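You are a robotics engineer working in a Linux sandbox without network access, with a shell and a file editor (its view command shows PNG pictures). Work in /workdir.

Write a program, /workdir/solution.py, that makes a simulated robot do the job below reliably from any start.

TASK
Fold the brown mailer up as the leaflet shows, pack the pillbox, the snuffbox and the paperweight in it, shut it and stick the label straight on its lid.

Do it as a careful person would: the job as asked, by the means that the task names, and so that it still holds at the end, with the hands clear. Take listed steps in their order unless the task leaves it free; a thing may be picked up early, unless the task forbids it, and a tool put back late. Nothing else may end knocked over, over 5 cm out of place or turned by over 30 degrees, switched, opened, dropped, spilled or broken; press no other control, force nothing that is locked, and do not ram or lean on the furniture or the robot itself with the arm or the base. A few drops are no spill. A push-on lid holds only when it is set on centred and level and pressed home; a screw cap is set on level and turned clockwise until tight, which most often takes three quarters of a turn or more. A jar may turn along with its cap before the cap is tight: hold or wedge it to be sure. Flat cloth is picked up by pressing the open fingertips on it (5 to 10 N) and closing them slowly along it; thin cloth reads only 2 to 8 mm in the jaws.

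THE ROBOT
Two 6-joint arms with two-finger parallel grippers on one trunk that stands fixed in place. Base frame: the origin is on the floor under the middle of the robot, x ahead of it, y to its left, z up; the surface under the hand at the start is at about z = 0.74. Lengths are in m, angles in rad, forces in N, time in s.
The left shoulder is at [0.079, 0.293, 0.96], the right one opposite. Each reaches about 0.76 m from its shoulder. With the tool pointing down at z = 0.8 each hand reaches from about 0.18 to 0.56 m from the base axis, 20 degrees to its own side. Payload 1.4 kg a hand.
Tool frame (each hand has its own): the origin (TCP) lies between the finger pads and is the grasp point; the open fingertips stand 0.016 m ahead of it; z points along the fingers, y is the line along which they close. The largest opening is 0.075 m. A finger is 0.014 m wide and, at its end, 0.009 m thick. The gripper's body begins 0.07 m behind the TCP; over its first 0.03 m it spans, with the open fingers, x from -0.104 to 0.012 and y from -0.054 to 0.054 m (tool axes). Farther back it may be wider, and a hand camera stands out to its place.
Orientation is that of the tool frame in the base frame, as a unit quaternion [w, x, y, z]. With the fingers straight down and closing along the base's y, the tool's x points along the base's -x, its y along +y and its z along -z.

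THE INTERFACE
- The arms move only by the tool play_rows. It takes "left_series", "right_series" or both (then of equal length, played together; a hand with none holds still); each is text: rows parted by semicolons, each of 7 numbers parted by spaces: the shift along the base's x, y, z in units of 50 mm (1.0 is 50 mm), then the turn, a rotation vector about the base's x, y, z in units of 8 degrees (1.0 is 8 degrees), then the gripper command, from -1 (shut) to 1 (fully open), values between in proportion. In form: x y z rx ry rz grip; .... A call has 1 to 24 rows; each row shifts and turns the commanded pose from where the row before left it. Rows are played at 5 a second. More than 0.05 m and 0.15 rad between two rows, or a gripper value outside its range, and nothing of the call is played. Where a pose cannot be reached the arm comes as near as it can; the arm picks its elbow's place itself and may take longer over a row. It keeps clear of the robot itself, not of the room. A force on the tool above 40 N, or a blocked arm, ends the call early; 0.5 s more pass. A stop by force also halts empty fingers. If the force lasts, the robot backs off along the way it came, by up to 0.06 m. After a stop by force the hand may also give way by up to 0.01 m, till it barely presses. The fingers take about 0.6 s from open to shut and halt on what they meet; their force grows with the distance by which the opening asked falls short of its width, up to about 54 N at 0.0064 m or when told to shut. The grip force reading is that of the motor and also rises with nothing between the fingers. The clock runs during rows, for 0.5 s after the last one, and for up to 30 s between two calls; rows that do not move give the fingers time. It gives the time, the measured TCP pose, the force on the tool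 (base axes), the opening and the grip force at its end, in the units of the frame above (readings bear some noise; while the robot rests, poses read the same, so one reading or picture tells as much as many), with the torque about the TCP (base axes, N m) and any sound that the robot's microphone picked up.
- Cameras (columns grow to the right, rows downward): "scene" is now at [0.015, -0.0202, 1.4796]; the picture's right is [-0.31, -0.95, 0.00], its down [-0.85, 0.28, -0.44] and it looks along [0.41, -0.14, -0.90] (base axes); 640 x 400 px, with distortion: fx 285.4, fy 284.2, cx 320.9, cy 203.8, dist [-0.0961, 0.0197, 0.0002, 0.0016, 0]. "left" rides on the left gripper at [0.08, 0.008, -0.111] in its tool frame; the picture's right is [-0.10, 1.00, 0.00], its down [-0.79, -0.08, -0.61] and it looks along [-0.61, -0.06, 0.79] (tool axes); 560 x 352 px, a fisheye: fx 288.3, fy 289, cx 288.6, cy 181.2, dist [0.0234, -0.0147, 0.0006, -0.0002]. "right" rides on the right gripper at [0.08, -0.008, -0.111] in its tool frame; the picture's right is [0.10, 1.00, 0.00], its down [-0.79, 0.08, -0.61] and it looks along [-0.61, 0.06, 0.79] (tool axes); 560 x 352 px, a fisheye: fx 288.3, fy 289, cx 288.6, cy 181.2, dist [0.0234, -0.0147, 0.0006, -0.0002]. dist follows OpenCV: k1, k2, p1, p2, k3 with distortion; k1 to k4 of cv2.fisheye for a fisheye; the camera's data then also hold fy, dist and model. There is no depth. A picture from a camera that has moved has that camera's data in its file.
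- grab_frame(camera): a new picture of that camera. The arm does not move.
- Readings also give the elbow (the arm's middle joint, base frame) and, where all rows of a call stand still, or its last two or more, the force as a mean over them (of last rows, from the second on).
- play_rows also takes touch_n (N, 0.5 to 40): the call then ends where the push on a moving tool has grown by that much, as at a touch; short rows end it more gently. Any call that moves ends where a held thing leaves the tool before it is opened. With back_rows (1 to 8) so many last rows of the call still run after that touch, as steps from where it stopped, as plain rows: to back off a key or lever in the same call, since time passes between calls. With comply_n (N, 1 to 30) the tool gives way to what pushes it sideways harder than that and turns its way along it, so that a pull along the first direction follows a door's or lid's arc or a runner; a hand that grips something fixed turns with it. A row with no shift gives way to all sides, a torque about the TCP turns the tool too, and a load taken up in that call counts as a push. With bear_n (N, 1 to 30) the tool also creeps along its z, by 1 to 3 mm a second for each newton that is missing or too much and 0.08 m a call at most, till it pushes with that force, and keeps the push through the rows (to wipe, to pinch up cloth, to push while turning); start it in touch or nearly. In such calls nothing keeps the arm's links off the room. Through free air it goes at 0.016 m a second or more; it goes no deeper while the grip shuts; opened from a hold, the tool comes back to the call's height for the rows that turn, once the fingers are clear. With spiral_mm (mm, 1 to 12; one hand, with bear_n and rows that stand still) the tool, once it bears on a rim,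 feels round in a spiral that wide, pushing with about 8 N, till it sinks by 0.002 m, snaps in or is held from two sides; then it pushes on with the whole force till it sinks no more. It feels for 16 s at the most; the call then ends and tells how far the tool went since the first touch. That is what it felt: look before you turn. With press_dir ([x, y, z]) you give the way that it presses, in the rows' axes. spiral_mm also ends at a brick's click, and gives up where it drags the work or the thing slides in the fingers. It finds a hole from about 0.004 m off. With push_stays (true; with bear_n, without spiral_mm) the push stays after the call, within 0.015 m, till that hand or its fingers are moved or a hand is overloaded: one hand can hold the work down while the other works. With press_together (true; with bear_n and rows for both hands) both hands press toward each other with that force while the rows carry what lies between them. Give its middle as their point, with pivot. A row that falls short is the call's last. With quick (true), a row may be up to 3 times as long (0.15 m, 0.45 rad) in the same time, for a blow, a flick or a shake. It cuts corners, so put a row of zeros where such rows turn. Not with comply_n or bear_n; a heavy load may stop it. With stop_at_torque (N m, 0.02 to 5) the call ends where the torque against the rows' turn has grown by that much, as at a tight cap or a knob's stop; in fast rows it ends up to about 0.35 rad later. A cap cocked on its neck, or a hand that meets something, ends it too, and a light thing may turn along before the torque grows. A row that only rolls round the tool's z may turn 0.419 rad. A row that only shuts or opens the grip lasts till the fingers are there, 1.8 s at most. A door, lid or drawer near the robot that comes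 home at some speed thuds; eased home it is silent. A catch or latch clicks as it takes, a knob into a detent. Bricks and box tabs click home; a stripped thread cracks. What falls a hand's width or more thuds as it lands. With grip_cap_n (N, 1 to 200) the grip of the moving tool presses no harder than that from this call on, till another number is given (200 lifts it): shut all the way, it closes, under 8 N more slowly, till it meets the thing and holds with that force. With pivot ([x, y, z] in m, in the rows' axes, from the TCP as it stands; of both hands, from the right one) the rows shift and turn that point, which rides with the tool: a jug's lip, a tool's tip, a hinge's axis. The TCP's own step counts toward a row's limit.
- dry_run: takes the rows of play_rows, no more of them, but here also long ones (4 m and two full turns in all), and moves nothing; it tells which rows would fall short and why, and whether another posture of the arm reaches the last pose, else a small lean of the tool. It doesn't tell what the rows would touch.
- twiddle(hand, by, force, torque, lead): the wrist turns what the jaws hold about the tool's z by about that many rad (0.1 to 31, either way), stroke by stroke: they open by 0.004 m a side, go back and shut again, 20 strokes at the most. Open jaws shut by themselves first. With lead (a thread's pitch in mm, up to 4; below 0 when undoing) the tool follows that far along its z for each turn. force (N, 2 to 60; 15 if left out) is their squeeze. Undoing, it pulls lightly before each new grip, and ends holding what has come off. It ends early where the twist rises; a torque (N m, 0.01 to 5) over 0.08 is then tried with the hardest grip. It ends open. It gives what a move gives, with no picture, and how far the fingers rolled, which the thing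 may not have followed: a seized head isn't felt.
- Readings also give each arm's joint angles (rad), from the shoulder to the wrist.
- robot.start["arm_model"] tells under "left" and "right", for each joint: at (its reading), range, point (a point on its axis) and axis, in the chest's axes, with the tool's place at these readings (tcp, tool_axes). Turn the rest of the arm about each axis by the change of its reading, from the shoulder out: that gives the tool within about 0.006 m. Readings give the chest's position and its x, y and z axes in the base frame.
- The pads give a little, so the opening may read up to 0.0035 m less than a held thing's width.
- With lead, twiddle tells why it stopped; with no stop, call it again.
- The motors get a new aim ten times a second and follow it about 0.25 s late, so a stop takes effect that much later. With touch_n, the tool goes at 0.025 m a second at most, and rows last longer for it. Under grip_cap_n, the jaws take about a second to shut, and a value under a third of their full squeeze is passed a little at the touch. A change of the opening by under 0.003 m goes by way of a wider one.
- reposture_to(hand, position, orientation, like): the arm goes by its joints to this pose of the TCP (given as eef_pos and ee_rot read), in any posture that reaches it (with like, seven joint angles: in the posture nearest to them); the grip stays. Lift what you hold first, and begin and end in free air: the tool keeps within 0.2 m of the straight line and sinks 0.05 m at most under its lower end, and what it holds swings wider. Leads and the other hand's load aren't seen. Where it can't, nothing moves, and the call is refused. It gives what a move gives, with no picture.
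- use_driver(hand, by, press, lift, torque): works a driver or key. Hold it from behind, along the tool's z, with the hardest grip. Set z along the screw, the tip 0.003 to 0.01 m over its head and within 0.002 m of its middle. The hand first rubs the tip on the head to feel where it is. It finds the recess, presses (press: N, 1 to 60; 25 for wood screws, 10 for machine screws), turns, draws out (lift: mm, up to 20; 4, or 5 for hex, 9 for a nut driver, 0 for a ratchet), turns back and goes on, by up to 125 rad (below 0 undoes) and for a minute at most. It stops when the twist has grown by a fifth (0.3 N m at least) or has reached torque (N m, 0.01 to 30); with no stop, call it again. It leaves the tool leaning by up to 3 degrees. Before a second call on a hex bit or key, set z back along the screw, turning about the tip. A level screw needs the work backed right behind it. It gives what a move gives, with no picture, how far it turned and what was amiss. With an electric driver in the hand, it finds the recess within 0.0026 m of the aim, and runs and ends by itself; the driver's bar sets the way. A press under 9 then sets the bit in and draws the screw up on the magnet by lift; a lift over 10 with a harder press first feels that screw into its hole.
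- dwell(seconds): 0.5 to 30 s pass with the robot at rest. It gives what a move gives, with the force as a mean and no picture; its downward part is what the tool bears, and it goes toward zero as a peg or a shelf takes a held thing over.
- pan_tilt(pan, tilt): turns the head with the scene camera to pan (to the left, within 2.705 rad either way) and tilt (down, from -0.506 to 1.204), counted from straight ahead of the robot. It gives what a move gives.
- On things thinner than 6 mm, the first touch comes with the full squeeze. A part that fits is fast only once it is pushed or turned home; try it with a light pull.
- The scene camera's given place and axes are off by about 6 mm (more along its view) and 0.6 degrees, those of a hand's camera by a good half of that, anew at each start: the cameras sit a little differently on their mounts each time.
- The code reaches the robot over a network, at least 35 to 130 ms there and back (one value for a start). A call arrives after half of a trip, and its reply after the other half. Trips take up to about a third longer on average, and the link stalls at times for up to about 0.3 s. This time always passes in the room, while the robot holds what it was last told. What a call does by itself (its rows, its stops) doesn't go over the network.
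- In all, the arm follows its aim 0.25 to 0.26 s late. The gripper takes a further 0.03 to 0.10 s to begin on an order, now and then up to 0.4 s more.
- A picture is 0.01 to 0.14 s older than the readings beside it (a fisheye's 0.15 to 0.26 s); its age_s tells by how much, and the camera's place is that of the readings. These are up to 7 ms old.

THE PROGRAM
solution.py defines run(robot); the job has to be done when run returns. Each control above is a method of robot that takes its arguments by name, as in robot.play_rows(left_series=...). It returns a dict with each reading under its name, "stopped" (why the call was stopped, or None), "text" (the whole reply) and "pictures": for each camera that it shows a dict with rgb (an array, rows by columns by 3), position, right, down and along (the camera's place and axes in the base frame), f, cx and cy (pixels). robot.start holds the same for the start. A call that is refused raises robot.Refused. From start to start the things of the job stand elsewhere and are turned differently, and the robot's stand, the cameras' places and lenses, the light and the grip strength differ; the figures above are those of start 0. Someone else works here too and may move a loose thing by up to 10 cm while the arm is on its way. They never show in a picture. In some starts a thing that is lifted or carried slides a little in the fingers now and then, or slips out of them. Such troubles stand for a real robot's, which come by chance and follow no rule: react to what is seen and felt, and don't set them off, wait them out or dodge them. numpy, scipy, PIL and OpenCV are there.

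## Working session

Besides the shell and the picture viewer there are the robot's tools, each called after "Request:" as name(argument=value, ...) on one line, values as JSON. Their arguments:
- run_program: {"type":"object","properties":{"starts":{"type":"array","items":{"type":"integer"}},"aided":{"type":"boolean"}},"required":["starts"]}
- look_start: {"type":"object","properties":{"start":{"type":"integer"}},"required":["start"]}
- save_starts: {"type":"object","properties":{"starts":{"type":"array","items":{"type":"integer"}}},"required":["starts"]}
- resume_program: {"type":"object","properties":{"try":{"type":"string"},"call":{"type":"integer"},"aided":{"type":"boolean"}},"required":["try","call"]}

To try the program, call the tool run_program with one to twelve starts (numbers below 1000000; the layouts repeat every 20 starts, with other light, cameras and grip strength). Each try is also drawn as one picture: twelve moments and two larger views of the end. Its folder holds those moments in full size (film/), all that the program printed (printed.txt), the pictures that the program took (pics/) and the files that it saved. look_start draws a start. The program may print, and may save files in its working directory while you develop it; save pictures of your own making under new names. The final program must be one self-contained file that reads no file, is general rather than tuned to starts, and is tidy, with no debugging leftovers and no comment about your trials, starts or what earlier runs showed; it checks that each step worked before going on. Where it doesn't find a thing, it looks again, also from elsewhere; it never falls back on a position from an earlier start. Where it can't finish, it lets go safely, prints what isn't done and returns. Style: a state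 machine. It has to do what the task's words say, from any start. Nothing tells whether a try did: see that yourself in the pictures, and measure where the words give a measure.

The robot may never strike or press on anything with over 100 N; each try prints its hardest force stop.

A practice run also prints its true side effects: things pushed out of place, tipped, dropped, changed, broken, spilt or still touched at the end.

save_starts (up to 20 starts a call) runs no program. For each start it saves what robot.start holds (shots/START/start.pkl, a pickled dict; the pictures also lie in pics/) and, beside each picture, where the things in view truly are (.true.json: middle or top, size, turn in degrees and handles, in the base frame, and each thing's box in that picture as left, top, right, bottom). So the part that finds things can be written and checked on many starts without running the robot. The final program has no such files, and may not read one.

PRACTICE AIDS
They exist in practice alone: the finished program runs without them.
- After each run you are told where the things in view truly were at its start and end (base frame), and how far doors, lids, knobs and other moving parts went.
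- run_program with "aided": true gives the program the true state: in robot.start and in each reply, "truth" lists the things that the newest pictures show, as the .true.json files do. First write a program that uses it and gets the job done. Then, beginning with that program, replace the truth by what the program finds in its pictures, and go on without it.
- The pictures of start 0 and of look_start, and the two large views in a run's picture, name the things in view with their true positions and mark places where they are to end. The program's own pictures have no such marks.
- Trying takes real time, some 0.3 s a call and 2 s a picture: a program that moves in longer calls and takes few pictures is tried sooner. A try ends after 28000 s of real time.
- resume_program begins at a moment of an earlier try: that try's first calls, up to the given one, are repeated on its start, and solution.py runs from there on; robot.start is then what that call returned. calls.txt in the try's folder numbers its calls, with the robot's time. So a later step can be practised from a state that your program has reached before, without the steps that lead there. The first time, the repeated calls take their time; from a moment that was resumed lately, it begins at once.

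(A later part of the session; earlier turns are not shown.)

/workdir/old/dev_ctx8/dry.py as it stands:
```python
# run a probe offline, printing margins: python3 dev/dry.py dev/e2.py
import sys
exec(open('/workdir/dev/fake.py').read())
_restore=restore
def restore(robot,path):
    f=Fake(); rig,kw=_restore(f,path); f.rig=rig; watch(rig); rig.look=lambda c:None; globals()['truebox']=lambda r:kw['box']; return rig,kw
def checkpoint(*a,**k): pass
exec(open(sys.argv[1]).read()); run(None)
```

```bash
cd /workdir; cat src/k_job.py; cat dev/harness.py; cat dev/x1.py
```

```text
# -------------------------------------------------------- the state machine

FOLDING_X, BOXING_X, SHUTTING_X, LABELLING_YAW = 0.30, 0.412, 0.392, 30
FEEDER_REACH = 0.315
STRIP = ('outer', 'top', 'inner')
LOCKED_SIDE = {'outer': 90, 'top': 84, 'inner': 96, 'front ear': 90, 'back ear': 90}


class Job:
    """Each state checks its goal against the latest survey, acts if it isn't met, and names the next state."""

    def __init__(self, robot):
        self.rig = Rig(robot)
        self.eyes = Eyes(self.rig)
        self.attempts = Counter()
        self.to_do = ['fold the mailer', 'pack the things', 'shut the mailer', 'stick the label']
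        self.mailer, self.label, self.hold, self.middle = None, None, None, 0.0
        self.spots, self.locked, self.fixed = {}, set(), {}

    def run(self):
        state = self.find_blank
        while state:
            state = self.step(state)

    def step(self, state):
        """Run one state. If an arm couldn't make its move, the state begins again after a new look."""
        try:
            return state()
        except (OutOfReach, self.rig.robot.Refused) as trouble:
            self.attempt(f'go on: {trouble}'.split('[')[0], 3)
            let_go(self.rig)
            if self.label:
                self.survey()
            return state

    def attempt(self, what, most):
        self.attempts[what] += 1
        if self.attempts[what] > most:
            raise Failure(f'could not {what}')

    def survey(self, expected=None, pose=None):
        """Look at the mailer again, given the likely angles of the hinges that were just worked on, or its likely new pose."""
        mailer, expected = Mailer(pose or self.mailer.pose, self.mailer.angles), expected or {}
        self.rig.card = np.vstack([Shape(mailer).points(), Shape(mailer.folded(expected)).points()])
        self.mailer = self.eyes.survey(mailer, expected, self.fixed)
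        self.rig.card = Shape(self.mailer).points()

    def site(self, x, yaw=0):
        return Pose.level(x, self.middle, yaw)

    def shutting_site(self):
        return Pose.level(SHUTTING_X, max(0.0, self.middle - 0.09), 0)

    def border(self):
        return max(self.middle, self.mailer.pose.p[1] - 0.01)

    def stands_at(self, goal, along=0.012, across=0.02, turned=4):
        step = goal.step_to(self.mailer.pose)
        return abs(step[0]) < along and abs(step[1]) < across and abs(np.degrees(step[5])) < turned

    def move_mailer(self, goal):
        """Slide the half-folded mailer: by its side strips while they lie flat, later by its front wall."""
        self.attempt('slide the mailer into place', 16)
        if all(self.mailer[f'{hand} outer'] < 15 for hand in HANDS):
            drag_blank(self.rig, self.mailer.pose, goal, STRIP_HOLDS)
        else:
            drag_box(self.rig, self.mailer.pose, goal)
        self.survey(pose=goal)

    def put_back(self, x=BOXING_X):
        """Slide the mailer back if the work on it has pushed it off its site. Tells whether it had to."""
        strayed = not self.stands_at(self.site(x), 0.024, 0.035, 8)
        if strayed:
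            self.move_mailer(self.site(x))
        return strayed

    # ------------------------------------------------------- getting ready

    def find_blank(self):
        self.attempt('find the flat mailer', 4)
        park(self.rig)
        blank = self.eyes.find_blank(self.attempts['find the flat mailer'])
        if blank is None:
            return self.find_blank
        self.mailer = Mailer(blank)
        return self.calibrate

    def calibrate(self):
        for hand in HANDS:
            if not self.rig.arms[hand].sightings:
                self.attempt(f'calibrate the {hand} hand', 3)
                calibrate_hand(self.rig, hand, self.mailer.pose)
                park(self.rig)
                blank = self.eyes.find_blank(1)
                if blank is None or np.linalg.norm(blank.step_to(self.mailer.pose)[[0, 1, 5]] * (1, 1, 0.2)) > 0.004:
                    self.rig.arms[hand].forget()
                    return self.find_blank
                return self.calibrate
        return self.find_label

    def find_label(self):
        self.label = self.eyes.find_label()
        self.rig.feeder = self.label * Pose((0.0453, 0, -FEEDER_SIZE[2] / 2))
        self.middle = max(0.0, self.rig.feeder.apply(lattice((-60, 60), (-59, 59), 0))[:, 1].max() + FEEDER_REACH)
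        return self.clear_table

    def clear_table(self):
        """Set aside the things that stand where the mailer is to be folded."""
        self.spots = self.eyes.find_things()
        crowding = [name for name, spot in self.spots.items() if in_the_way(spot.p, self.border())]
        if not crowding:
            self.survey()
            return self.centre_blank
        self.attempt('clear the table', 9)
        self.shift_thing(max(crowding, key=lambda name: self.spots[name].p[1]))
        return self.clear_table

    def take_thing(self, name, packing):
        """Pick a thing up after a close look at it, and tell how it is held."""
        others = [spot.p for other, spot in self.spots.items() if other != name]
        for _ in range(3):
            grasp = choose_grasp(self.rig, name, self.spots[name], others, packing)
            if grasp is None:
                return None
            before, spot = self.spots[name], self.eyes.look_closely(name, self.spots[name], grasp)
            if spot is None:
                return None
            self.spots[name] = spot
            if np.linalg.norm(spot.p - before.p) < 0.008:
                grasp = choose_grasp(self.rig, name, spot, others, packing) if name == 'snuffbox' else grasp
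                return grasp if grasp and pick(self.rig, spot.p, grasp) else None
        return None

    def shift_thing(self, name):
        grasp = self.take_thing(name, False)
        if grasp:
            goal = choose_aside(self.rig, name, grasp, self.border(), [spot.p for other, spot in self.spots.items() if other != name])
            carry(self.rig, grasp, [goal.shifted(0.036 * EZ), goal])
        self.rig.move('left', [self.rig.aimed('left') * Pose((0, 0, -0.04))], 0.12)

    def centre_blank(self):
        if self.stands_at(self.site(FOLDING_X + 0.004)):
            return self.lift_back_wall
        self.attempt('slide the blank into place', 5)
        drag_blank(self.rig, self.mailer.pose, self.site(FOLDING_X + 0.002), FLAT_HOLDS)
        self.survey(pose=self.site(FOLDING_X))
        return self.centre_blank

    # --------------------------------------------------------------- folding

    def lift_back_wall(self):
        if self.mailer['back'] > 16 or self.mailer['back'] > 8 and self.mailer['lid'] > 15:
            return self.raise_back_wall
        self.attempt('lift the back wall', 6)
        lift_back(self.rig, self.mailer)
        self.survey({'back': 26, 'lid': 0, 'right wing': 0})
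        return self.centre_blank if self.mailer['back'] < 4 else self.lift_back_wall

    def raise_back_wall(self):
        if self.mailer['back'] > 74:
            return self.make_room
        if not self.put_back(FOLDING_X + 0.004):
            self.attempt('raise the back wall', 4)
            press_back(self.rig, self.mailer)
            self.survey({'back': 85, 'lid': 0, 'tuck': 0, 'left back ear': -20, 'right back ear': -20})
        return self.raise_back_wall

    def make_room(self):
        """Move the mailer away from the robot, so that a hand fits in front of it."""
        if self.stands_at(self.site(BOXING_X + 0.003), 0.012, 0.025, 6):
            return self.lift_front_wall
        self.move_mailer(self.site(BOXING_X + 0.004))
        return self.make_room

    def lift_front_wall(self):
        if self.mailer['front'] > 36:
            return self.raise_front_wall
        self.attempt('lift the front wall', 4)
        lift_front(self.rig, self.mailer)
        self.survey({'front': 50, 'back': self.mailer['back']})
        return self.make_room if self.mailer['front'] < 4 else self.lift_front_wall

    def raise_front_wall(self):
        tries = self.attempts['raise the front wall']
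        if self.mailer['front'] > (85 if tries < 2 else 80):
            return self.fold_ears
        if not self.put_back():
            self.attempt('raise the front wall', 4)
            press_front(self.rig, self.mailer, 3 * min(tries, 2))
            self.survey({'front': 87, 'left front ear': 0, 'right front ear': 0})
        return self.raise_front_wall

    def fold_ears(self):
        for hand in ('right', 'left'):
            tries = self.attempts[f'fold the {hand} ears']
            back, front = (self.mailer[f'{hand} {wall} ear'] < (78 if tries < 3 else 74) for wall in ('back', 'front'))
            if back or front:
                if not self.put_back():
                    self.attempt(f'fold the {hand} ears', 4)
                    fold_ears(self.rig, self.mailer, hand, ('back', 'front') if back else ('front',), 6 * min(tries, 2))
                    self.survey({f'{hand} back ear': 86, f'{hand} front ear': 86})
                return self.fold_ears
        self.fixed |= {name: self.mailer[name] for name in NAMES if name.endswith('ear')}
        return self.fold_sides

    def fold_sides(self):
        hand = next((hand for hand in ('right', 'left') if hand not in self.locked), None)
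        if hand is None:
            self.to_do.remove('fold the mailer')
            return self.pack_things
        rig, side, strip = self.rig, self.mailer.side(hand), [f'{hand} {name}' for name in STRIP]
        outer, top, inner = (self.mailer[name] for name in strip)
        rig.clicked &= bool(outer > 65)
        if rig.clicked and outer > 80 and top + inner > 160:
            rig.clicked = False
            self.locked.add(hand)
            self.fixed |= {f'{hand} {name}': angle for name, angle in LOCKED_SIDE.items()}
            return self.fold_sides
        if self.put_back():
            return self.fold_sides
        edge, raised = strip_point(outer, top + inner), outer > 29 or top + inner > 45
        self.attempt(f'roll in the {hand} wall', 13)
        hold_floor(rig, self.mailer.side(OTHER[hand]))
        nudges, rolls = self.attempts['nudges'], self.attempts['rolls']
        leaning = min(self.mailer['front'] + 2, self.mailer['back']) < (88 if rolls > len(self.locked) else 85)
        if not nudges or leaning and nudges <= rolls + raised:
            self.attempts['nudges'] += 1
            nudge_walls(rig, side, self.mailer['back'])
            expected = {'front': 87, 'back': 88}
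        elif raised:
            self.attempts['rolls'] += 1
            roll_side(rig, side, edge, top + inner > 80)
            lock_side(rig, side)
            self.survey(dict(zip(strip, (90, 84, 96) if rig.clicked else (52, 45, 65))))
            return self.fold_sides
        elif 2 * outer + top + inner > 8:
            misses = self.attempts[f'raise the {hand} wall']
            self.attempts[f'raise the {hand} wall'] += 1
            raise_side(rig, side, edge, 2 * (misses % 3))
            expected = dict(zip(strip, (42, 23, 2)))
        else:
            crease_side(rig, side)
            expected = dict(zip(strip, (1, 18, 2)))
        leave_floor(rig, self.mailer.side(OTHER[hand]))
        self.survey(expected)
        return self.fold_sides

    # --------------------------------------------------------------- packing

    def pack_things(self):
        if self.put_back():
            return self.pack_things
        self.spots = self.eyes.find_things()
        left_out = [name for name, spot in self.spots.items() if not inside(spot.p, self.mailer.pose)]
        if not left_out:
            self.to_do.remove('pack the things')
            return self.place_box
        name, box = left_out[0], self.mailer.pose
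        self.attempt(f'pack the {name}', 6)
        if choose_grasp(self.rig, name, self.spots[name], [self.spots[other].p for other in left_out[1:]], True):
            taken = [box.local(spot.p)[1] / MM for other, spot in self.spots.items() if other not in left_out]
            slot = max(SLOTS, key=lambda v: min(slot_room(v, taken), SLOT_ROOM))
            if slot_room(slot, taken) < SLOT_ROOM:
                widen_slot(self.rig, box, slot, taken)
            grasp = self.take_thing(name, True)
            if grasp:
                pack(self.rig, name, grasp, box, slot)
        else:
            self.shift_thing(name)
        self.survey()
        return self.pack_things

    # -------------------------------------------------------------- shutting

    def place_box(self):
        if self.stands_at(self.shutting_site(), 0.012, 0.02, 5):
            return self.fold_wings
        self.move_mailer(self.shutting_site())
        return self.place_box

    def fold_wings(self):
        for hand in HANDS:
            if self.mailer[f'{hand} wing'] < 60:
                self.attempt(f'fold the {hand} wing', 3)
                block_box(self.rig, self.mailer.side(OTHER[hand]))
                fold_wing(self.rig, self.mailer.side(hand), self.mailer['back'] + self.mailer['lid'] / 2)
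                unblock_box(self.rig, self.mailer.side(OTHER[hand]))
                self.survey({f'{hand} wing': 86, 'lid': self.mailer['lid']})
                return self.fold_wings
        return self.fold_tuck

    def fold_tuck(self):
        if self.mailer['tuck'] > 32:
            return self.shut_lid
        self.attempt('fold the tuck', 3)
        fold_tuck(self.rig, self.mailer.side('right'), self.mailer['back'] + self.mailer['lid'] * 0.65)
        self.survey({'tuck': 50, 'lid': self.mailer['lid']})
        return self.fold_tuck

    def shut_lid(self):
        square = self.mailer['front'] > 86.5 and self.mailer['back'] > 88
        if is_shut(self.mailer) and self.attempts['presses'] > (0 if square else 2):
            self.to_do.remove('shut the mailer')
            return self.turn_box
        self.attempt('shut the lid', 12)
        self.fixed |= {f'{hand} wing': 88 for hand in HANDS}
        if not self.stands_at(self.shutting_site(), 0.027, 0.045, 9):
            slide_box(self.rig, self.mailer.pose, self.shutting_site(), 32)
            self.survey(pose=self.shutting_site())
            return self.shut_lid
        if is_shut(self.mailer, NEARLY_SHUT):
            self.attempts['presses'] += 1
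            press_lid(self.rig, self.mailer)
        else:
            close_lid(self.rig, self.mailer, lambda box, angles: self.eyes.glance(Mailer(box, self.mailer.angles), angles, self.fixed))
        self.survey({'front': 89, 'back': 91, 'lid': 90, 'tuck': 88})
        return self.shut_lid

    # ------------------------------------------------------------- labelling

    def turn_box(self):
        goal = Pose.level(0.415, 0, LABELLING_YAW)
        if self.stands_at(goal):
            return self.take_label
        self.attempt('turn the box for the label', 4)
        slide_box(self.rig, self.mailer.pose, goal)
        self.survey(pose=goal)
        return self.turn_box

    def take_label(self):
        self.attempt('take the label', 4)
        rig, box = self.rig, self.mailer.pose
        rig.play({'left': rig.swing('left', watch_pose(box, 'left').shifted(0.06 * EY))})
        label = self.eyes.look_at_label(self.label)
        if label is None:
            self.label = self.eyes.find_label()
            return self.take_label
        hold = choose_hold(rig, label, box)
        take_label(rig, label, hold)
        self.hold = hold._replace(pitch=LAY_PITCH)
        rig.play({'right': rig.swing('right', label_pose(label_place(box), self.hold, *OVER_LID))})
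        return self.stick_label

    def stick_label(self):
        rig, box = self.rig, self.mailer.pose
        slip = self.eyes.label_slip(self.hold)
        if slip is None:
            return self.take_label
        lay_label(rig, box, self.hold, slip)
        rig.play({'right': rig.swing('right', PARK['right'])})
        press_label(rig, box)
        self.survey()
        return self.check_parcel

    def check_parcel(self):
        if not is_shut(self.mailer):
            self.attempt('keep the lid shut', 3)
            press_lid(self.rig, self.mailer)
            self.survey({'lid': 90})
            return self.check_parcel
        label = self.eyes.label_on_lid(self.mailer.pose)
        if label is None or abs(wrap(label.yaw, 180)) > 6:
            raise Failure('the label is not seen lying straight on the lid')
        self.to_do.remove('stick the label')
        park(self.rig)
        return None


def run(robot):
    job = Job(robot)
    try:
        job.run()
    except Failure as trouble:
        let_go(job.rig)
        print(f'Stopped: {trouble}. Not done: {", ".join(job.to_do)}.')


# ---- DEV HARNESS
import pickle, os, time, traceback, inspect, sys, types
np.set_printoptions(linewidth=200, suppress=True, precision=1)
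TRUE_NAME={'front':'front wall','back':'back wall','lid':'lid','tuck':'tuck flap'}
CENTRE={'front':(-78.9,0),'back':(78.9,0),'lid':(156.2,0),'tuck':(230.2,0)}
for _h in HANDS:
    for _a,_b,_c in (('front ear','front ear',(-77.7,117.3)),('back ear','back ear',(77.7,117.3)),('wing','lid wing',(157,106.8)),('outer','outer wall',(0,126)),('top','wall top',(0,156.8)),('inner','inner wall',(0,187))):
        TRUE_NAME[_h+' '+_a]=_h+' '+_b; CENTRE[_h+' '+_a]=(_c[0],_c[1]*SIDE[_h])
CFG=dict(truth=True,stop=None,resume=None,snap=True)
_LOG=[None]
def log(*a):
    if _LOG[0] is None: _LOG[0]=open(CFG.get('log','log.txt'),'w')
    print(*a,file=_LOG[0],flush=True)
SPENT,CALLS=Counter(),Counter()
class Spy:
    def __init__(s, robot, n=0):
        s.r=robot; s.start=robot.start; s.Refused=robot.Refused; s.n=n; s.truth={}; s.now={}; s.clock=0; s.take(robot.start)
    def take(s,r):
        s.clock=r.get('clock',s.clock)
        if r.get('truth'):
            s.now={t['name'].replace('brown mailer ',''):t for t in r['truth']}
            for k in ('brown mailer','label feeder','label','pillbox','snuffbox','paperweight'):
                if k in s.now and k in s.truth and k!='label':
                    d=np.linalg.norm(np.subtract(s.now[k]['centre'],s.truth[k]['centre']))
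                    if d>0.02: log('   MOVED',k,'%d mm'%(d*1000),s.now[k]['centre'],s.now[k]['yaw'],s.now[k]['tilt'],'call',s.n)
            s.truth.update(s.now)
    def __getattr__(s, name):
        def call(**k):
            s.n+=1
            t0=time.time(); r=getattr(s.r,name)(**k); SPENT[name]+=time.time()-t0; CALLS[name]+=1
            if name!='dry_run': s.take(r)
            if name in('play_rows','dwell'):
                ex=[l for l in r['text'].split('\n') if l and not l.startswith(('left_','right_','clock','chest','head','left joints','right joints','stops so far'))]
                if ex or r['stopped']: log('   [call %d]'%s.n,r['stopped'],ex)
            return r
        return call
def _mkpose(p,R): return Pose(p,R)
_m=types.ModuleType('devmod'); _m._mkpose=_mkpose; _mkpose.__module__='devmod'; sys.modules['devmod']=_m
Pose.__reduce__=lambda s:(_mkpose,(s.p,s.R))
def short(n): return ''.join({'right':'R','left':'L','outer':'o','inner':'i','top':'t','front':'F','back':'B','ear':'e','wing':'w'}.get(w,w) for w in n.split())
def fmt_angles(a,hide=()): return ' '.join('%s=%d'%(short(n),round(v)) for n,v in a.items() if abs(v)>=1 and n not in hide)
def true_angles(T): return {n:T[k]['now'] for n,k in TRUE_NAME.items() if k in T}
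def true_mailer(T,now=None):
    now=now or T; A=true_angles(T); P=Mailer(Pose(),A).panel_poses()
    pairs=[(P[n].apply(np.r_[CENTRE[n],1.4]*MM),now[k]['centre']) for n,k in TRUE_NAME.items() if k in now and ('wing' not in n and n not in('lid','tuck') and 'ear' not in n or abs(A.get('back',0))<1)]
    if 'brown mailer' in now: pairs+=[(np.zeros(3),now['brown mailer']['centre'])]*2
    if len(pairs)<3: return None
    a,b=(np.array(x)[:,:2] for x in zip(*pairs)); a0,b0=a-a.mean(0),b-b.mean(0)
    yaw=np.degrees(np.arctan2((a0[:,0]*b0[:,1]-a0[:,1]*b0[:,0]).sum(),(a0*b0).sum()))
    if np.sqrt((a0**2).sum())<0.1 and 'brown mailer' in now: yaw=now['brown mailer']['yaw']+90
    return Mailer(Pose.level(*(b.mean(0)-about(EZ,yaw)[:2,:2]@a.mean(0)),yaw),A)
def fmt_pose(p): return '(%.1f %.1f %.1f)'%(p.p[0]*1000,p.p[1]*1000,p.yaw)
def status(rig,hide=()):
    s=rig.robot; m=true_mailer(s.truth,s.now)
    return fmt_angles(true_angles(s.truth),hide)+(' | '+fmt_pose(m.pose)+(' t%d'%s.now['brown mailer']['tilt'] if s.now.get('brown mailer',{}).get('tilt') else '') if m else '')
def pack_view(v): return dict(rgb=v.rgb,focal=v.focal,centre=v.centre,dist=v.dist,fisheye=v.fisheye,pose=(v.pose.p,v.pose.R),name=v.name)
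def unpack_view(d): return View(dict(rgb=d['rgb'],f=d['focal'][0],fy=d['focal'][1],cx=d['centre'][0]+.5,cy=d['centre'][1]+.5,dist=d['dist'],model='fisheye' if d['fisheye'] else ''),Pose(*d['pose']),d['name'])
JOB=[None]
def snap(rig,views,tag,**kw):
    if CFG['snap']:
        pickle.dump(dict(views=[pack_view(v) for v in views],truth=rig.robot.truth,now=rig.robot.now,off=getattr(JOB[0],'off',Pose()),
        hands={h:(rig.tip(h).p,rig.tip(h).R,rig.opening(h),rig.joints(h)) for h in HANDS},**kw),open('snap_%04d_%s.pkl'%(rig.robot.n,tag),'wb'))
def unsnap(path):
    d=pickle.load(open(path,'rb'))
    if 'views' in d: d['views']=[unpack_view(v) for v in d['views']]
    else: d['views']=[unpack_view(d)]
    return d
def watch_plays(job):
    rig=job.rig; orig=rig.play
    def play(rows,*a,**k):
        ok=orig(rows,*a,**k); f=sys._getframe(1)
        while f.f_code.co_name in('move','grip','stroke','play'): f=f.f_back
        box=job.mailer.pose if job.mailer else Pose()
        log('  %3d %s:%d'%(rig.robot.n,f.f_code.co_name,f.f_lineno-f.f_code.co_firstlineno),'' if ok else 'STOP',
            *['%s%s d%s g%d'%(h[0],Side(box,h).local(rig.tip(h).p).round().astype(int),(Side(box,h).local(rig.aimed(h).p)-Side(box,h).local(rig.tip(h).p)).round().astype(int),rig.opening(h)*1000) for h in rows],'|',status(rig,HIDE[0]))
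        return ok
    rig.play=play
HIDE=[()]
_fit_mailer=fit_mailer
def fit_mailer(views,before,expected,fixed):
    t0=time.process_time(); m,q=_fit_mailer(views,before,expected,fixed); job=JOB[0]
    if job:
        s=job.rig.robot; t=true_mailer(s.truth,s.now); bad=''
        if t:
            e=t.pose.step_to(m.pose); bad='err(%.0f %.0f %.1f) '%(e[0]*1000,e[1]*1000,np.degrees(e[5]))
            bad+=' '.join('%s %d/%d'%(short(n),m[n],t[n]) for n in NAMES[1:] if TRUE_NAME[n] in s.now and abs(m[n]-t[n])>(3.5 if n in('front','back','lid') else 7) and n not in fixed and n.split()[-1] not in('top','inner'))
        log('  SEEN q%d %.1fs'%(q,time.process_time()-t0),fmt_angles({n:v for n,v in m.angles.items() if abs(v)>4 and n not in fixed}),fmt_pose(m.pose),bad)
        snap(job.rig,views,'survey',before=(before.pose,before.angles),expected=expected,fixed=fixed)
    return m,q
class LogEyes(Eyes):
    def err(s,name,P,turn=0):
        t=s.rig.robot.truth.get(name)
        return name+' '+('None' if P is None else fmt_pose(P)+(' err %s %d'%(((P.p[:2]-t['centre'][:2])/MM).round(),wrap(P.yaw-t['yaw']-turn,180)) if t else ''))
    def find_blank(s,attempt):
        b=Eyes.find_blank(s,attempt); t=true_mailer(s.rig.robot.truth,s.rig.robot.now); log('  BLANK',b and fmt_pose(b),t and fmt_pose(t.pose)); return b
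    def find_things(s):
        r=Eyes.find_things(s); log('  THINGS',*[s.err(n,P) for n,P in r.items()]); return r
    def look_closely(s,name,spot,grasp):
        r=Eyes.look_closely(s,name,spot,grasp); log('  CLOSE',s.err(name,r),grasp); return r
    def find_label(s):
        r=Eyes.find_label(s); log('  LABEL',s.err('label',r,90)); return r
    def look_at_label(s,label):
        r=Eyes.look_at_label(s,label); log('  LABEL',s.err('label',r,90)); return r
    def label_slip(s,hold):
        r=Eyes.label_slip(s,hold); log('  SLIP',r and fmt_pose(r),hold); return r
    def survey(s,*a):
        r=Eyes.survey(s,*a)
        if is_shut(r,22): log('  GAPE',round(180-r['lid']-r['back']))
        return r
    def glance(s,mailer,expected,fixed):
        V=[]; lk=s.rig.look; s.rig.look=lambda *a,**k:V.append(lk(*a,**k)) or V[-1]
        r=Eyes.glance(s,mailer,expected,fixed); del s.rig.look; t=true_mailer(s.rig.robot.truth,s.rig.robot.now)
        log('  GLANCE',fmt_pose(mailer.pose),'->',r and fmt_pose(r),'true',t and fmt_pose(t.pose)); snap(s.rig,V,'glance',before=(mailer.pose,mailer.angles),expected=expected(r or mailer.pose),fixed=fixed); return r
    def label_on_lid(s,box):
        r=Eyes.label_on_lid(s,box); log('  ONLID',r and fmt_pose(r)); return r
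_feel=feel_lid
def feel_lid(rig,side):
    r=_feel(rig,side)
    if JOB[0]: log('  FELT',np.round(r).astype(int))
    return r
_run=run
def run(robot):
    t0=time.time(); job=JOB[0]=Job(Spy(robot)); rig=job.rig; job.eyes=LogEyes(rig); watch_plays(job); state=job.find_blank
    lg=globals()['let_go']
    def let_go_logged(r): log('LET GO',traceback.format_exc()[-420:]); lg(r)
    globals()['let_go']=let_go_logged
    try:
        while state and state.__name__!=CFG['stop']:
            last=rig.robot.n
            if len(job.locked)==2: HIDE[0]=[n for n in PANELS if 'ear' in n or n.split()[-1] in STRIP]
            nxt=job.step(state)
            if rig.robot.n!=last: log('== %s from call %d t=%d real=%d:'%(state.__name__,last,rig.robot.clock,time.time()-t0),status(rig))
            if state.__name__ in CFG: CFG[state.__name__](job)
            state=nxt
        if 'after' in CFG: CFG['after'](job)
    except Failure as e: print('FAILURE',state.__name__,e); log('FAILURE',e)
    except Exception: print(traceback.format_exc()[-400:]); log(traceback.format_exc())
    print('end t=%d cpu=%d'%(rig.robot.clock,time.process_time()),status(rig,HIDE[0]))
    log('spent',{k:(CALLS[k],round(v)) for k,v in SPENT.items()})
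    log('repeats',{k:v for k,v in job.attempts.items() if v>1})

def after(job):
    rig=job.rig
    if 'label' in rig.robot.truth:
        t=rig.robot.truth['label']; b=true_mailer(rig.robot.truth,rig.robot.now).pose
        log('LABEL AT',(b.local(t['centre'])/MM).round(),round(wrap(t['yaw']+90-b.yaw)),t['tilt'],job.hold)
CFG.update(after=after)
```

```bash
cd /workdir; for d in runs/09[2-6]_start*; do s=$(grep -a "SLIP" $d/log.txt 2>/dev/null| tail -1 | sed 's/  SLIP //'); l=$(grep -a "LABEL AT" $d/log.txt 2>/dev/null| tail -1 | cut -c10-32); o=$(grep -a ONLID $d/log.txt 2>/dev/null| tail -1); [ -n "$l" ] && echo "$(basename $d) | $s | $l | $o"; done; awk 'length>130' src/*.py | wc -l; awk 'length>120' src/*.py | wc -l; python3 -m pyflakes --version; python3 -m black --version; ls runs/096_start169 | head -20
```

```text
092_start107 | (-3.8 -2.3 -0.8) Hold(roll=-90, slant=-30, pitch=55) | [  6. -25.  56.] 0 3 Ho |   ONLID (4.2 1.1 -1.3)
092_start108 | (-6.5 0.3 0.2) Hold(roll=-90, slant=0, pitch=55) | [  6. -25.  56.] 0 3 Ho |   ONLID (3.7 1.2 -0.4)
092_start112 | (-0.8 -5.0 -10.3) Hold(roll=90, slant=30, pitch=55) | [  4. -25.  56.] 3 3 Ho |   ONLID (1.3 0.9 2.3)
092_start94 | (-6.9 -1.1 -0.4) Hold(roll=90, slant=15, pitch=55) | [  7. -24.  56.] 1 3 Ho |   ONLID (5.2 2.1 0.0)
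092_start95 | (-3.8 0.7 -0.5) Hold(roll=-90, slant=0, pitch=55) | [  4. -26.  56.] 0 3 Ho |   ONLID (2.8 0.7 -0.2)
092_start96 | (-2.9 -0.2 0.2) Hold(roll=-90, slant=0, pitch=55) | [  5. -25.  56.] 0 3 Ho |   ONLID (2.7 0.5 -1.1)
092_start98 | (-3.3 0.8 -0.4) Hold(roll=-90, slant=0, pitch=55) | [  5. -25.  56.] 1 3 Ho |   ONLID (3.1 1.5 -0.2)
092_start99 | (-0.4 -0.2 -0.1) Hold(roll=-90, slant=0, pitch=55) | [  4. -28.  56.] 0 3 Ho |   ONLID (1.5 -1.7 -0.8)
093_start121 | (-4.9 4.0 0.2) Hold(roll=90, slant=0, pitch=55) | [  7. -30.  56.] 0 3 Ho |   ONLID (4.7 -3.6 -0.3)
093_start125 | (1.7 -2.5 -0.2) Hold(roll=-90, slant=0, pitch=55) | [ -2. -25.  56.] -1 3 H |   ONLID (-3.2 1.9 -0.5)
093_start131 | (-3.4 1.5 0.4) Hold(roll=-90, slant=0, pitch=55) | [  4. -25.  56.] 0 3 Ho |   ONLID (2.2 1.1 -0.9)
093_start132 | (-1.9 -0.3 -3.1) Hold(roll=90, slant=30, pitch=55) | [  7. -26.  56.] 1 3 Ho |   ONLID (5.2 -0.3 -0.1)
093_start133 | (-3.4 0.1 0.1) Hold(roll=-90, slant=0, pitch=55) | [  4. -27.  56.] -1 3 H |   ONLID (1.6 -0.8 -1.5)
093_start137 | (-2.5 -0.9 -0.7) Hold(roll=-90, slant=0, pitch=55) | [  4. -25.  56.] 0 3 Ho |   ONLID (0.9 1.1 -0.5)
095_start140 | (0.1 -3.4 -0.9) Hold(roll=-90, slant=0, pitch=55) | [  2. -24.  56.] 0 3 Ho |   ONLID (-0.3 2.3 -0.2)
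095_start141 | (-7.8 9.0 1.3) Hold(roll=90, slant=0, pitch=55) | [  7. -34.  56.] -1 3 H |   ONLID (5.0 -8.3 -1.8)
095_start142 | (-3.5 -0.5 -1.1) Hold(roll=-90, slant=0, pitch=55) | [  3. -25.  56.] 0 3 Ho |   ONLID (1.8 0.9 0.2)
095_start143 | (-4.8 -0.2 -0.8) Hold(roll=-90, slant=0, pitch=55) | [  6. -26.  56.] 1 3 Ho |   ONLID (4.3 0.3 0.0)
095_start145 | (-2.4 -0.2 -1.1) Hold(roll=-90, slant=0, pitch=55) | [  3. -25.  56.] 1 3 Ho |   ONLID (2.4 0.3 0.1)
095_start148 | (-3.2 0.7 0.2) Hold(roll=-90, slant=0, pitch=55) | [  4. -26.  56.] 0 3 Ho |   ONLID (2.3 1.5 -0.5)
095_start151 | (-5.5 -1.5 -1.3) Hold(roll=-90, slant=0, pitch=55) | [  5. -25.  56.] 0 3 Ho |   ONLID (2.7 0.6 -0.7)
095_start153 | (-2.1 -0.3 -0.4) Hold(roll=-90, slant=0, pitch=55) | [  2. -25.  56.] 0 3 Ho |   ONLID (0.3 1.5 -0.4)
095_start158 | (-6.1 -0.2 0.7) Hold(roll=-90, slant=0, pitch=55) | [  6. -26.  56.] -1 3 H |   ONLID (3.6 -0.5 -1.9)
095_start159 | (-0.5 -1.6 0.4) Hold(roll=-90, slant=0, pitch=55) | [  3. -27.  56.] -1 3 H |   ONLID (1.0 0.4 -1.0)
096_start160 | (-6.4 0.8 -0.2) Hold(roll=-90, slant=0, pitch=55) | [  7. -27.  56.] 0 3 Ho |   ONLID (5.3 -1.3 -0.5)
096_start162 | (-3.5 -1.0 -0.2) Hold(roll=-90, slant=0, pitch=55) | [  4. -26.  56.] 0 3 Ho |   ONLID (2.2 0.6 -0.8)
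096_start164 | (-4.2 0.9 -0.6) Hold(roll=-90, slant=0, pitch=55) | [  4. -25.  56.] 0 3 Ho |   ONLID (1.9 1.5 -0.2)
096_start166 | (-6.7 0.9 1.2) Hold(roll=90, slant=15, pitch=55) | [  8. -27.  56.] -1 3 H |   ONLID (5.8 -0.4 -1.6)
096_start167 | (-8.1 -1.1 -1.4) Hold(roll=-90, slant=-30, pitch=55) | [  8. -26.  56.] 2 3 Ho |   ONLID (6.1 -0.4 0.7)
096_start169 | (-0.9 -1.8 -3.7) Hold(roll=90, slant=0, pitch=55) | [  1. -24.  56.] 3 3 Ho |   ONLID (-1.7 2.1 2.7)
096_start170 | (0.2 -1.1 0.2) Hold(roll=-90, slant=0, pitch=55) | [  2. -25.  56.] -1 3 H |   ONLID (-1.1 1.0 -1.0)
096_start172 | (-0.2 -0.1 -1.2) Hold(roll=90, slant=30, pitch=55) | [ -1. -25.  56.] 0 3 Ho |   ONLID (-3.3 1.4 -1.5)
096_start174 | (-4.5 -2.0 0.7) Hold(roll=90, slant=15, pitch=55) | [  8. -24.  56.] -1 3 H |   ONLID (6.1 1.3 -1.2)
096_start176 | (-1.7 -0.0 0.1) Hold(roll=-90, slant=0, pitch=55) | [  2. -25.  56.] -1 3 H |   ONLID (0.4 0.8 -1.4)
096_start177 | (-3.7 0.8 0.5) Hold(roll=-90, slant=0, pitch=55) | [  5. -27.  56.] -1 3 H |   ONLID (2.6 -1.0 -1.7)
096_start178 | (-2.2 -1.2 -1.0) Hold(roll=-90, slant=0, pitch=55) | [  1. -25.  56.] 0 3 Ho |   ONLID (-0.6 1.0 -0.6)
38
88
calls.txt
film
film.png
log.txt
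pics
printed.txt
snap_0105_survey.pkl
snap_0113_survey.pkl
snap_0131_survey.pkl
snap_0143_survey.pkl
snap_0151_survey.pkl
snap_0169_survey.pkl
snap_0182_survey.pkl
snap_0199_survey.pkl
snap_0216_survey.pkl
snap_0230_survey.pkl
snap_0242_survey.pkl
snap_0254_survey.pkl
snap_0266_survey.pkl
snap_0293_survey.pkl
python3.13: No module named pyflakes
python3.13: No module named black
```

```bash
cd /workdir; awk 'length>120 {print FILENAME":"FNR":"length}' src/*.py | tr '\n' ' '; echo; cat dev/sub.py; cat dev/dry.py | head -60; cat > /tmp/unused.py <<'E'
import ast,re,sys,glob
src=''.join(open(p).read() for p in sorted(glob.glob('/workdir/src/*.py')))
t=ast.parse(src)
names=set()
for n in ast.walk(t):
    if isinstance(n,(ast.FunctionDef,ast.ClassDef)): names.add(n.name)
for n in t.body:
    if isinstance(n,ast.Assign):
        for x in ast.walk(n.targets[0]):
            if isinstance(x,ast.Name): names.add(x.id)
    if isinstance(n,(ast.Import,ast.ImportFrom)):
        for a in n.names: names.add(a.asname or a.name)
for n in ast.walk(t):
    if isinstance(n,ast.Attribute) and isinstance(n.ctx,ast.Store): names.add(n.attr)
for nm in sorted(names):
    if len(re.findall(r'\b'+nm+r'\b',src))<2: print('unused',nm)
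for f in ast.walk(t):
    if isinstance(f,ast.FunctionDef):
        st={x.id for x in ast.walk(f) if isinstance(x,ast.Name) and isinstance(x.ctx,ast.Store)}|{a.arg for a in f.args.args}
        ld={x.id for x in ast.walk(f) if isinstance(x,ast.Name) and isinstance(x.ctx,ast.Load)}
        u=st-ld-{'_','self','cls'}
        if u: print(f.name,u)
        if not ast.get_docstring(f) and len(f.body)>4: print('nodoc',f.name)
E
python3 /tmp/unused.py
```

```text
src/a_base.py:121:128 src/a_base.py:123:127 src/a_base.py:125:130 src/a_base.py:126:152 src/a_base.py:140:129 src/a_base.py:353:122 src/b_rig.py:17:132 src/b_rig.py:111:131 src/b_rig.py:117:136 src/b_rig.py:125:139 src/b_rig.py:164:122 src/b_rig.py:178:137 src/b_rig.py:203:141 src/c0_model.py:29:126 src/c0_model.py:36:122 src/c_fit.py:19:123 src/c_fit.py:33:132 src/c_fit.py:64:130 src/c_fit.py:70:129 src/c_fit.py:76:122 src/c_fit.py:77:124 src/c_fit.py:81:128 src/c_fit.py:86:130 src/c_fit.py:93:127 src/c_fit.py:109:127 src/c_fit.py:114:129 src/c_fit.py:117:135 src/c_fit.py:121:122 src/c_fit.py:125:130 src/c_fit.py:128:124 src/c_fit.py:138:124 src/c_fit.py:139:123 src/c_fit.py:188:123 src/c_fit.py:189:140 src/c_fit.py:190:138 src/c_fit.py:201:131 src/e_moves.py:45:121 src/e_moves.py:71:140 src/e_moves.py:95:143 src/e_moves.py:108:152 src/f_walls.py:6:123 src/f_walls.py:78:191 src/g_sides.py:33:127 src/g_sides.py:34:127 src/g_sides.py:36:133 src/g_sides.py:37:128 src/g_sides.py:46:161 src/g_sides.py:55:126 src/g_sides.py:79:127 src/g_sides.py:88:146 src/g_sides.py:89:127 src/g_sides.py:92:143 src/g_sides.py:101:123 src/g_sides.py:146:138 src/h_lid.py:31:127 src/h_lid.py:88:131 src/h_lid.py:93:172 src/h_lid.py:97:130 src/h_lid.py:103:135 src/h_lid.py:110:123 src/h_lid.py:116:139 src/h_lid.py:121:127 src/h_lid.py:160:129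 src/h_lid.py:165:121 src/h_lid.py:200:126 src/i_find.py:12:127 src/i_find.py:17:121 src/i_find.py:18:131 src/i_find.py:39:123 src/i_find.py:79:136 src/i_find.py:94:122 src/i_things.py:9:146 src/i_things.py:32:153 src/i_things.py:38:142 src/i_things.py:48:124 src/i_things.py:49:134 src/i_things.py:50:131 src/i_things.py:57:127 src/i_things.py:75:121 src/j_label.py:29:134 src/j_label.py:56:121 src/j_label.py:86:150 src/j_zeyes.py:55:141 src/j_zeyes.py:76:129 src/j_zeyes.py:137:138 src/k_job.py:44:127 src/k_job.py:139:134 src/k_job.py:317:135 
def sub(path,*pairs):
    s=open('/workdir/'+path).read()
    for a,b in pairs:
        assert a in s,(path,a)
        s=s.replace(a,b)
    open('/workdir/'+path,'w').write(s)
# whole job offline on a layout: python3 dev/dry.py N [middle] ; prints tight margins
import sys
exec(open('/workdir/dev/fake.py').read())
CFG['snap']=False
def dry(n,middle=None,verbose=True,state='find_label',stop=None,every=3,prep=None):
    T=things(n); f=Fake(); f.start=start(n); job=Job(f); rig=f.rig=job.rig; JOB[0]=job; rig.look=lambda *a,**k:None
    m=T['brown mailer']; W=dict(m=Mailer(Pose.level(*m['centre'][:2],m['yaw']+90)),spots={k:Pose.level(*T[k]['centre'][:2],T[k]['yaw']) for k in THINGS},
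        label=Pose.level(*T['label']['centre'][:2],T['label']['yaw']+90,LABEL_Z),held=None)
    job.mailer=W['m']; job.label=W['label']; G=globals(); saved={k:G[k] for k in('slide_box','drag_blank','drag_box','carry','pick')}
    for k in('slide_box','drag_blank','drag_box'):
        def w(rig,box,goal,*a,k=k): saved[k](rig,box,goal,*a); W['m']=Mailer(goal,W['m'].angles)
        G[k]=w
    def pick_(rig,spot,grasp):
        W['held']=min(W['spots'],key=lambda k:np.linalg.norm(W['spots'][k].p-spot)); W['g']=grasp; G['holds']=lambda *a:True
        if verbose: print('  pick',W['held'],spot*1000,grasp)
        return saved['pick'](rig,spot,grasp)
    def carry_(rig,grasp,way):
        r=saved['carry'](rig,grasp,way); p=(way[-1]*Pose((0,0,-0.006))).p; s=W['spots'][W['held']]
        W['spots'][W['held']]=Pose.level(*p[:2],s.yaw+np.degrees(np.arctan2(-way[-1].R[0,1],way[-1].R[1,1]))-W['g'].yaw); return r
    G['pick'],G['carry']=pick_,carry_
    class E(Eyes):
        def survey(s,mailer,expected,fixed): W['m']=W['m'].folded(expected); s.watch(mailer.pose); return W['m']
        def label_on_lid(s,box): return Pose()
        def glance(s,m,*a): s.rig.fly({'left':watch_pose(m.pose,'left')},OPENING); return m.pose
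    class V: pass
    G['find_thing']=lambda v,n,*a:(W['spots'][n],1); G['find_label']=lambda *a:(W['label'],1); G['fit_label']=lambda v,l:(l,1)
    sw=rig.swing
    def swing(h,goal,gap=None,after=None):
        r=sw(h,goal,gap,after); d=rig.turn_joints(h,goal,0,after or rig.row[h])
        if len(r)!=len(d) and verbose: print('    detour',W['state'],sys._getframe(1).f_code.co_name,h,len(d),len(r))
        return r
    rig.swing=swing
    job.eyes=E(rig); orig=rig.play; out=[]; seen=set(); low={h:[] for h in HANDS}; feeder=W['label']*Pose((0.0453,0,-0.0375))
    def play(rows,*a,**k):
        N=max(len(r) for r in rows.values()); R={h:(rows[h]+[rows[h][-1]]*N)[:N] if h in rows else [rig.row[h]]*N for h in HANDS}; M={}
        fr=sys._getframe(1)
        while fr.f_code.co_name in('move','grip','stroke','play'): fr=fr.f_back
        name=fr.f_code.co_name; tag='%s/%s:%d'%(W['state'],name,fr.f_lineno-fr.f_code.co_firstlineno)
        def note(k,v,w=''):
            if k not in M or v<M[k][0]: M[k]=(v,w)
        sc=Scene(W['m'].pose,W['m'].angles)
        for i in sorted(set(list(range(0,N,every))+[N-1])):
            C={}
            for h in HANDS:
                r=R[h][i]; tip,P,A=rig.arms[h].chain(r.joints); d=np.c_[np.cross(A,tip.p-P),A]@r.push/JOINT_STIFFNESS; C[h]=r.joints+d/max(1,np.abs(d).max()/MOST_LEAD)
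            for h in rows:
                r=R[h][i]; lim=rig.arms[h].limits; mm=np.minimum(C[h]-lim[:,0],lim[:,1]-C[h]); note(h[0]+'.lim',np.degrees(mm.min())*2+12*(mm.argmin()==5),'j%d'%(mm.argmin()+1)); note(h[0]+'.block',*blockm(h,C[h],r.gap))
                pose=rig.arms[h].true_pose(r.joints); pcs=hand_pieces(pose,r.gap); P=np.vstack([T_.apply(p.pts) for _,T_,p in pcs]); L=links(h,r.joints)
                low[h].append((tag,P[P[:,2]<0.83],W['m'].pose))
                note(h[0]+'.table',min(T_.apply(p.v)[:,2].min() for n_,T_,p in pcs if n_ not in('tip','finger'))*1000-740)
                if name!='take_label': note(h[0]+'.feeder',min((np.abs(feeder.local(P))-(.06,.059,.0375)).max(axis=1).min(),((np.abs(feeder.local(L[:,:3]))-(.06,.059,.0375)).max(axis=1)-L[:,3]).min())*1000)
                for k_,s in W['spots'].items():
                    if name not in('pick','carry') or k_!=W['held']:
                        if W['state'] not in('turn_box','place_box') and not inside(s.p,W['m'].pose): note(h[0]+'.'+k_,np.maximum(np.linalg.norm((P-s.p)[:,:2],axis=1)-.022,P[:,2]-.763).min()*1000)
                if name in SWINGS or (name,fr.f_lineno-fr.f_code.co_firstlineno) in SWINGS: note(h[0]+'.card',*clear(h,pose,r.gap,sc,(),r.joints)[0]['card'])
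            l,r=R['left'][i],R['right'][i]
            if np.linalg.norm(rig.arms['left'].read_pose(l.joints).p-rig.arms['right'].read_pose(r.joints).p)<0.33:
                for nm,a_,b_ in (('cmd',C['left'],C['right']),('real',l.joints,r.joints)):
                    c=clear('left',ARMS['left'].read_pose(a_),l.gap,EMPTY,(),a_,('right',ARMS['right'].read_pose(b_),r.gap,b_))[0]['other']; note(nm,c[0]+15,c[1])
        t={k:v for k,v in M.items() if v[0]<(7 if 'card' in k else 12) and not (k[1:]=='.card' and (name in('block_box','unblock_box') or v[0]>=0 and (W['state']=='fold_sides' or name=='carry')))}
unused __getitem__
unused __mul__
nodoc __init__
nodoc true_pose
nodoc __init__
nodoc __init__
nodoc look
find_blank {'fit'}
nodoc __init__
nodoc find_blank
nodoc centre_blank
nodoc lift_back_wall
nodoc lift_front_wall
nodoc fold_sides
nodoc pack_things
nodoc fold_tuck
nodoc shut_lid
nodoc turn_box
nodoc take_label
nodoc stick_label
nodoc check_parcel
```

```bash
cd /workdir; sed -n 60,120p dev/dry.py; cat dev/fake.py | head -50; cat dev/off.py | head -20; ls runs/096_start169/*.pkl | wc -l; ls runs/096_start169/pics | head -8; ls runs/096_start169/pics | wc -l; ls shots | head -30
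```

```text
        t={k:v for k,v in M.items() if v[0]<(7 if 'card' in k else 12) and not (k[1:]=='.card' and (name in('block_box','unblock_box') or v[0]>=0 and (W['state']=='fold_sides' or name=='carry')))}
        if tag in seen: t={}
        seen.add(tag) if t and name not in('pick','carry','look_closely') else 0
        if t: out.append((tag,t)); verbose and print('%-38s'%tag,fmt(t))
        return orig(rows,*a,**k)
    rig.play=play; W['state']='park'; park(rig)
    if prep: prep(job,W)
    try:
        while state and state!=stop:
            W['state']=state; nxt=getattr(job,state)(); state=nxt and nxt.__name__
            if middle is not None: job.middle=middle
    except Failure as e: print('FAILURE',state,e)
    G.update(saved); print('layout',n,'middle %.3f'%job.middle,job.hold,job.to_do)
    return out,low,job
SWINGS={'watch','widen_slot','park','hold_down','find_things','look_closely','look_at_label','find_label','leave_floor','block_box','unblock_box','carry','pack','stick_label'}
if __name__=='__main__' and len(sys.argv)>1 and sys.argv[0].endswith('dry.py'):
    out,low,job=dry(int(sys.argv[1]),float(sys.argv[2]) if len(sys.argv)>2 else None)
    pickle.dump(low,open('/tmp/low%s.pkl'%sys.argv[1],'wb'))
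exec(open('/workdir/dev/geo.py').read())
class Fake:
    "offline robot: follows commands exactly"
    Refused=KeyboardInterrupt
    def dry_run(s,**k): return {'text':'every row is in reach'}
    def __init__(s): s.start=S0; s.rig=None; s.verbose=False
    def play_rows(s,**k):
        if s.verbose:
            for a,b in k.items(): print(a); print(np.array([[float(x) for x in r.split()] for r in b.split(';')])*[50,50,50,8,8,8,1])
        r=dict(s.rig.reply); r['stopped']=None; r['text']='click'
        for h in HANDS:
            q=s.rig.row[h].joints; T=s.rig.arms[h].read_pose(q)*TIP.inverse(); x,y,z,w=Rotation.from_matrix(T.R).as_quat()
            r[h+'_eef_pos']=T.p; r[h+'_ee_rot']=[w,x,y,z]; r[h+'_joint angles']=np.insert(q,2,0); r[h+'_finger_gap']=s.rig.row[h].gap
        return r
    def dwell(s,**k): return s.rig.reply
    def pan_tilt(s,**k): return s.rig.reply
def fake(path):
    f=Fake(); rig,kw=restore(f,path); f.rig=rig; return rig,kw,f
def blockm(hand,q,gap):
    pose=ARMS[hand].read_pose(q); L=links(hand,q)
    return min(min((block_d(T.apply(p.pts)).min()*1000-20,n) for n,T,p in hand_pieces(pose,gap)),((block_d(L[7:,:3])-L[7:,3]).min()*1000-20,'link'))
SCENE=[None]; TOUCH=[()]
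def watch(rig,every=2):
    "print worst margins of each play"
    orig=rig.play
    def play(rows,**k):
        n=max(len(r) for r in rows.values()); R={h:(rows[h]+[rows[h][-1]]*n)[:n] if h in rows else [rig.row[h]]*n for h in HANDS}
        W={}
        def note(k,v,i):
            if k not in W or v[0]<W[k][0]: W[k]=(v[0],'%s@%d/%d'%(v[1],i,n))
        for i in sorted(set(list(range(0,n,every))+[n-1])):
            C={}
            for h in HANDS:
                r=R[h][i]; tip,P,A=rig.arms[h].chain(r.joints); d=np.c_[np.cross(A,tip.p-P),A]@r.push/JOINT_STIFFNESS; C[h]=r.joints+d/max(1,np.abs(d).max()/MOST_LEAD)
            for h in rows:
                r=R[h][i]; lim=rig.arms[h].limits; m=np.minimum(C[h]-lim[:,0],lim[:,1]-C[h])
                note(h[0]+'.lim',(np.degrees(m.min()),'j%d'%(m.argmin()+1)),i); note(h[0]+'.block',blockm(h,C[h],r.gap),i)
                o=OTHER[h]; sc=SCENE[0](i/max(n-1,1)) if callable(SCENE[0]) else SCENE[0] or Scene(Pose.level(2,0,0),{})
                c,_=clear(h,rig.arms[h].true_pose(r.joints),r.gap,sc,TOUCH[0],r.joints)
                note(h[0]+'.table',c['table'],i)
                if SCENE[0]: note(h[0]+'.card',c['card'],i)
            c,_=clear('left',ARMS['left'].read_pose(C['left']),R['left'][i].gap,Scene(Pose.level(2,0,0),{}),(),C['left'],('right',ARMS['right'].read_pose(C['right']),R['right'][i].gap,C['right']))
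            note('other',c['other'],i)
            l,r=R['left'][i],R['right'][i]; c,_=clear('left',rig.arms['left'].true_pose(l.joints),l.gap,Scene(Pose.level(2,0,0),{}),(),l.joints,('right',rig.arms['right'].true_pose(r.joints),r.gap,r.joints)); note('real',(c['other'][0]+15,c['other'][1]),i)
        import inspect; print('%-16s'%'<'.join(f.function[:9] for f in inspect.stack()[1:3]),fmt({k:v for k,v in W.items() if v[0]<(12 if 'lim' in k or 'card' in k else 25)}))
        return orig(rows,**k)
    rig.play=play
Spy.__getattr__=lambda s,name:getattr(s.r,name)
EMPTY=Scene(Pose.level(2,0,0),{})
def cmdq(h,leg,q=None):
# offline: load src + harness, and a start
import glob,pickle,sys
exec(''.join(open(p).read() for p in sorted(glob.glob('/workdir/src/*.py'))+['/workdir/dev/harness.py']))
CFG['log']='/tmp/log.txt'
def panel_poses(box,a): return Mailer(box,a).panel_poses()
def start(n): return pickle.load(open('/workdir/shots/%d/start.pkl'%n,'rb'))
import json
def things(n):
    d=json.load(open('/workdir/shots/%d/pics/000_scene.true.json'%n))
    if not isinstance(d,list): d=[v for v in d.values() if isinstance(v,list) and v and isinstance(v[0],dict)][0]
    return {t['name']:t for t in d}
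30
000_left.json
000_left.png
000_right.json
000_right.png
000_scene.json
000_scene.png
003_scene.json
003_scene.png
256
0
1
10
11
12
13
14
15
16
17
18
19
2
3
4
5
6
7
8
9
```

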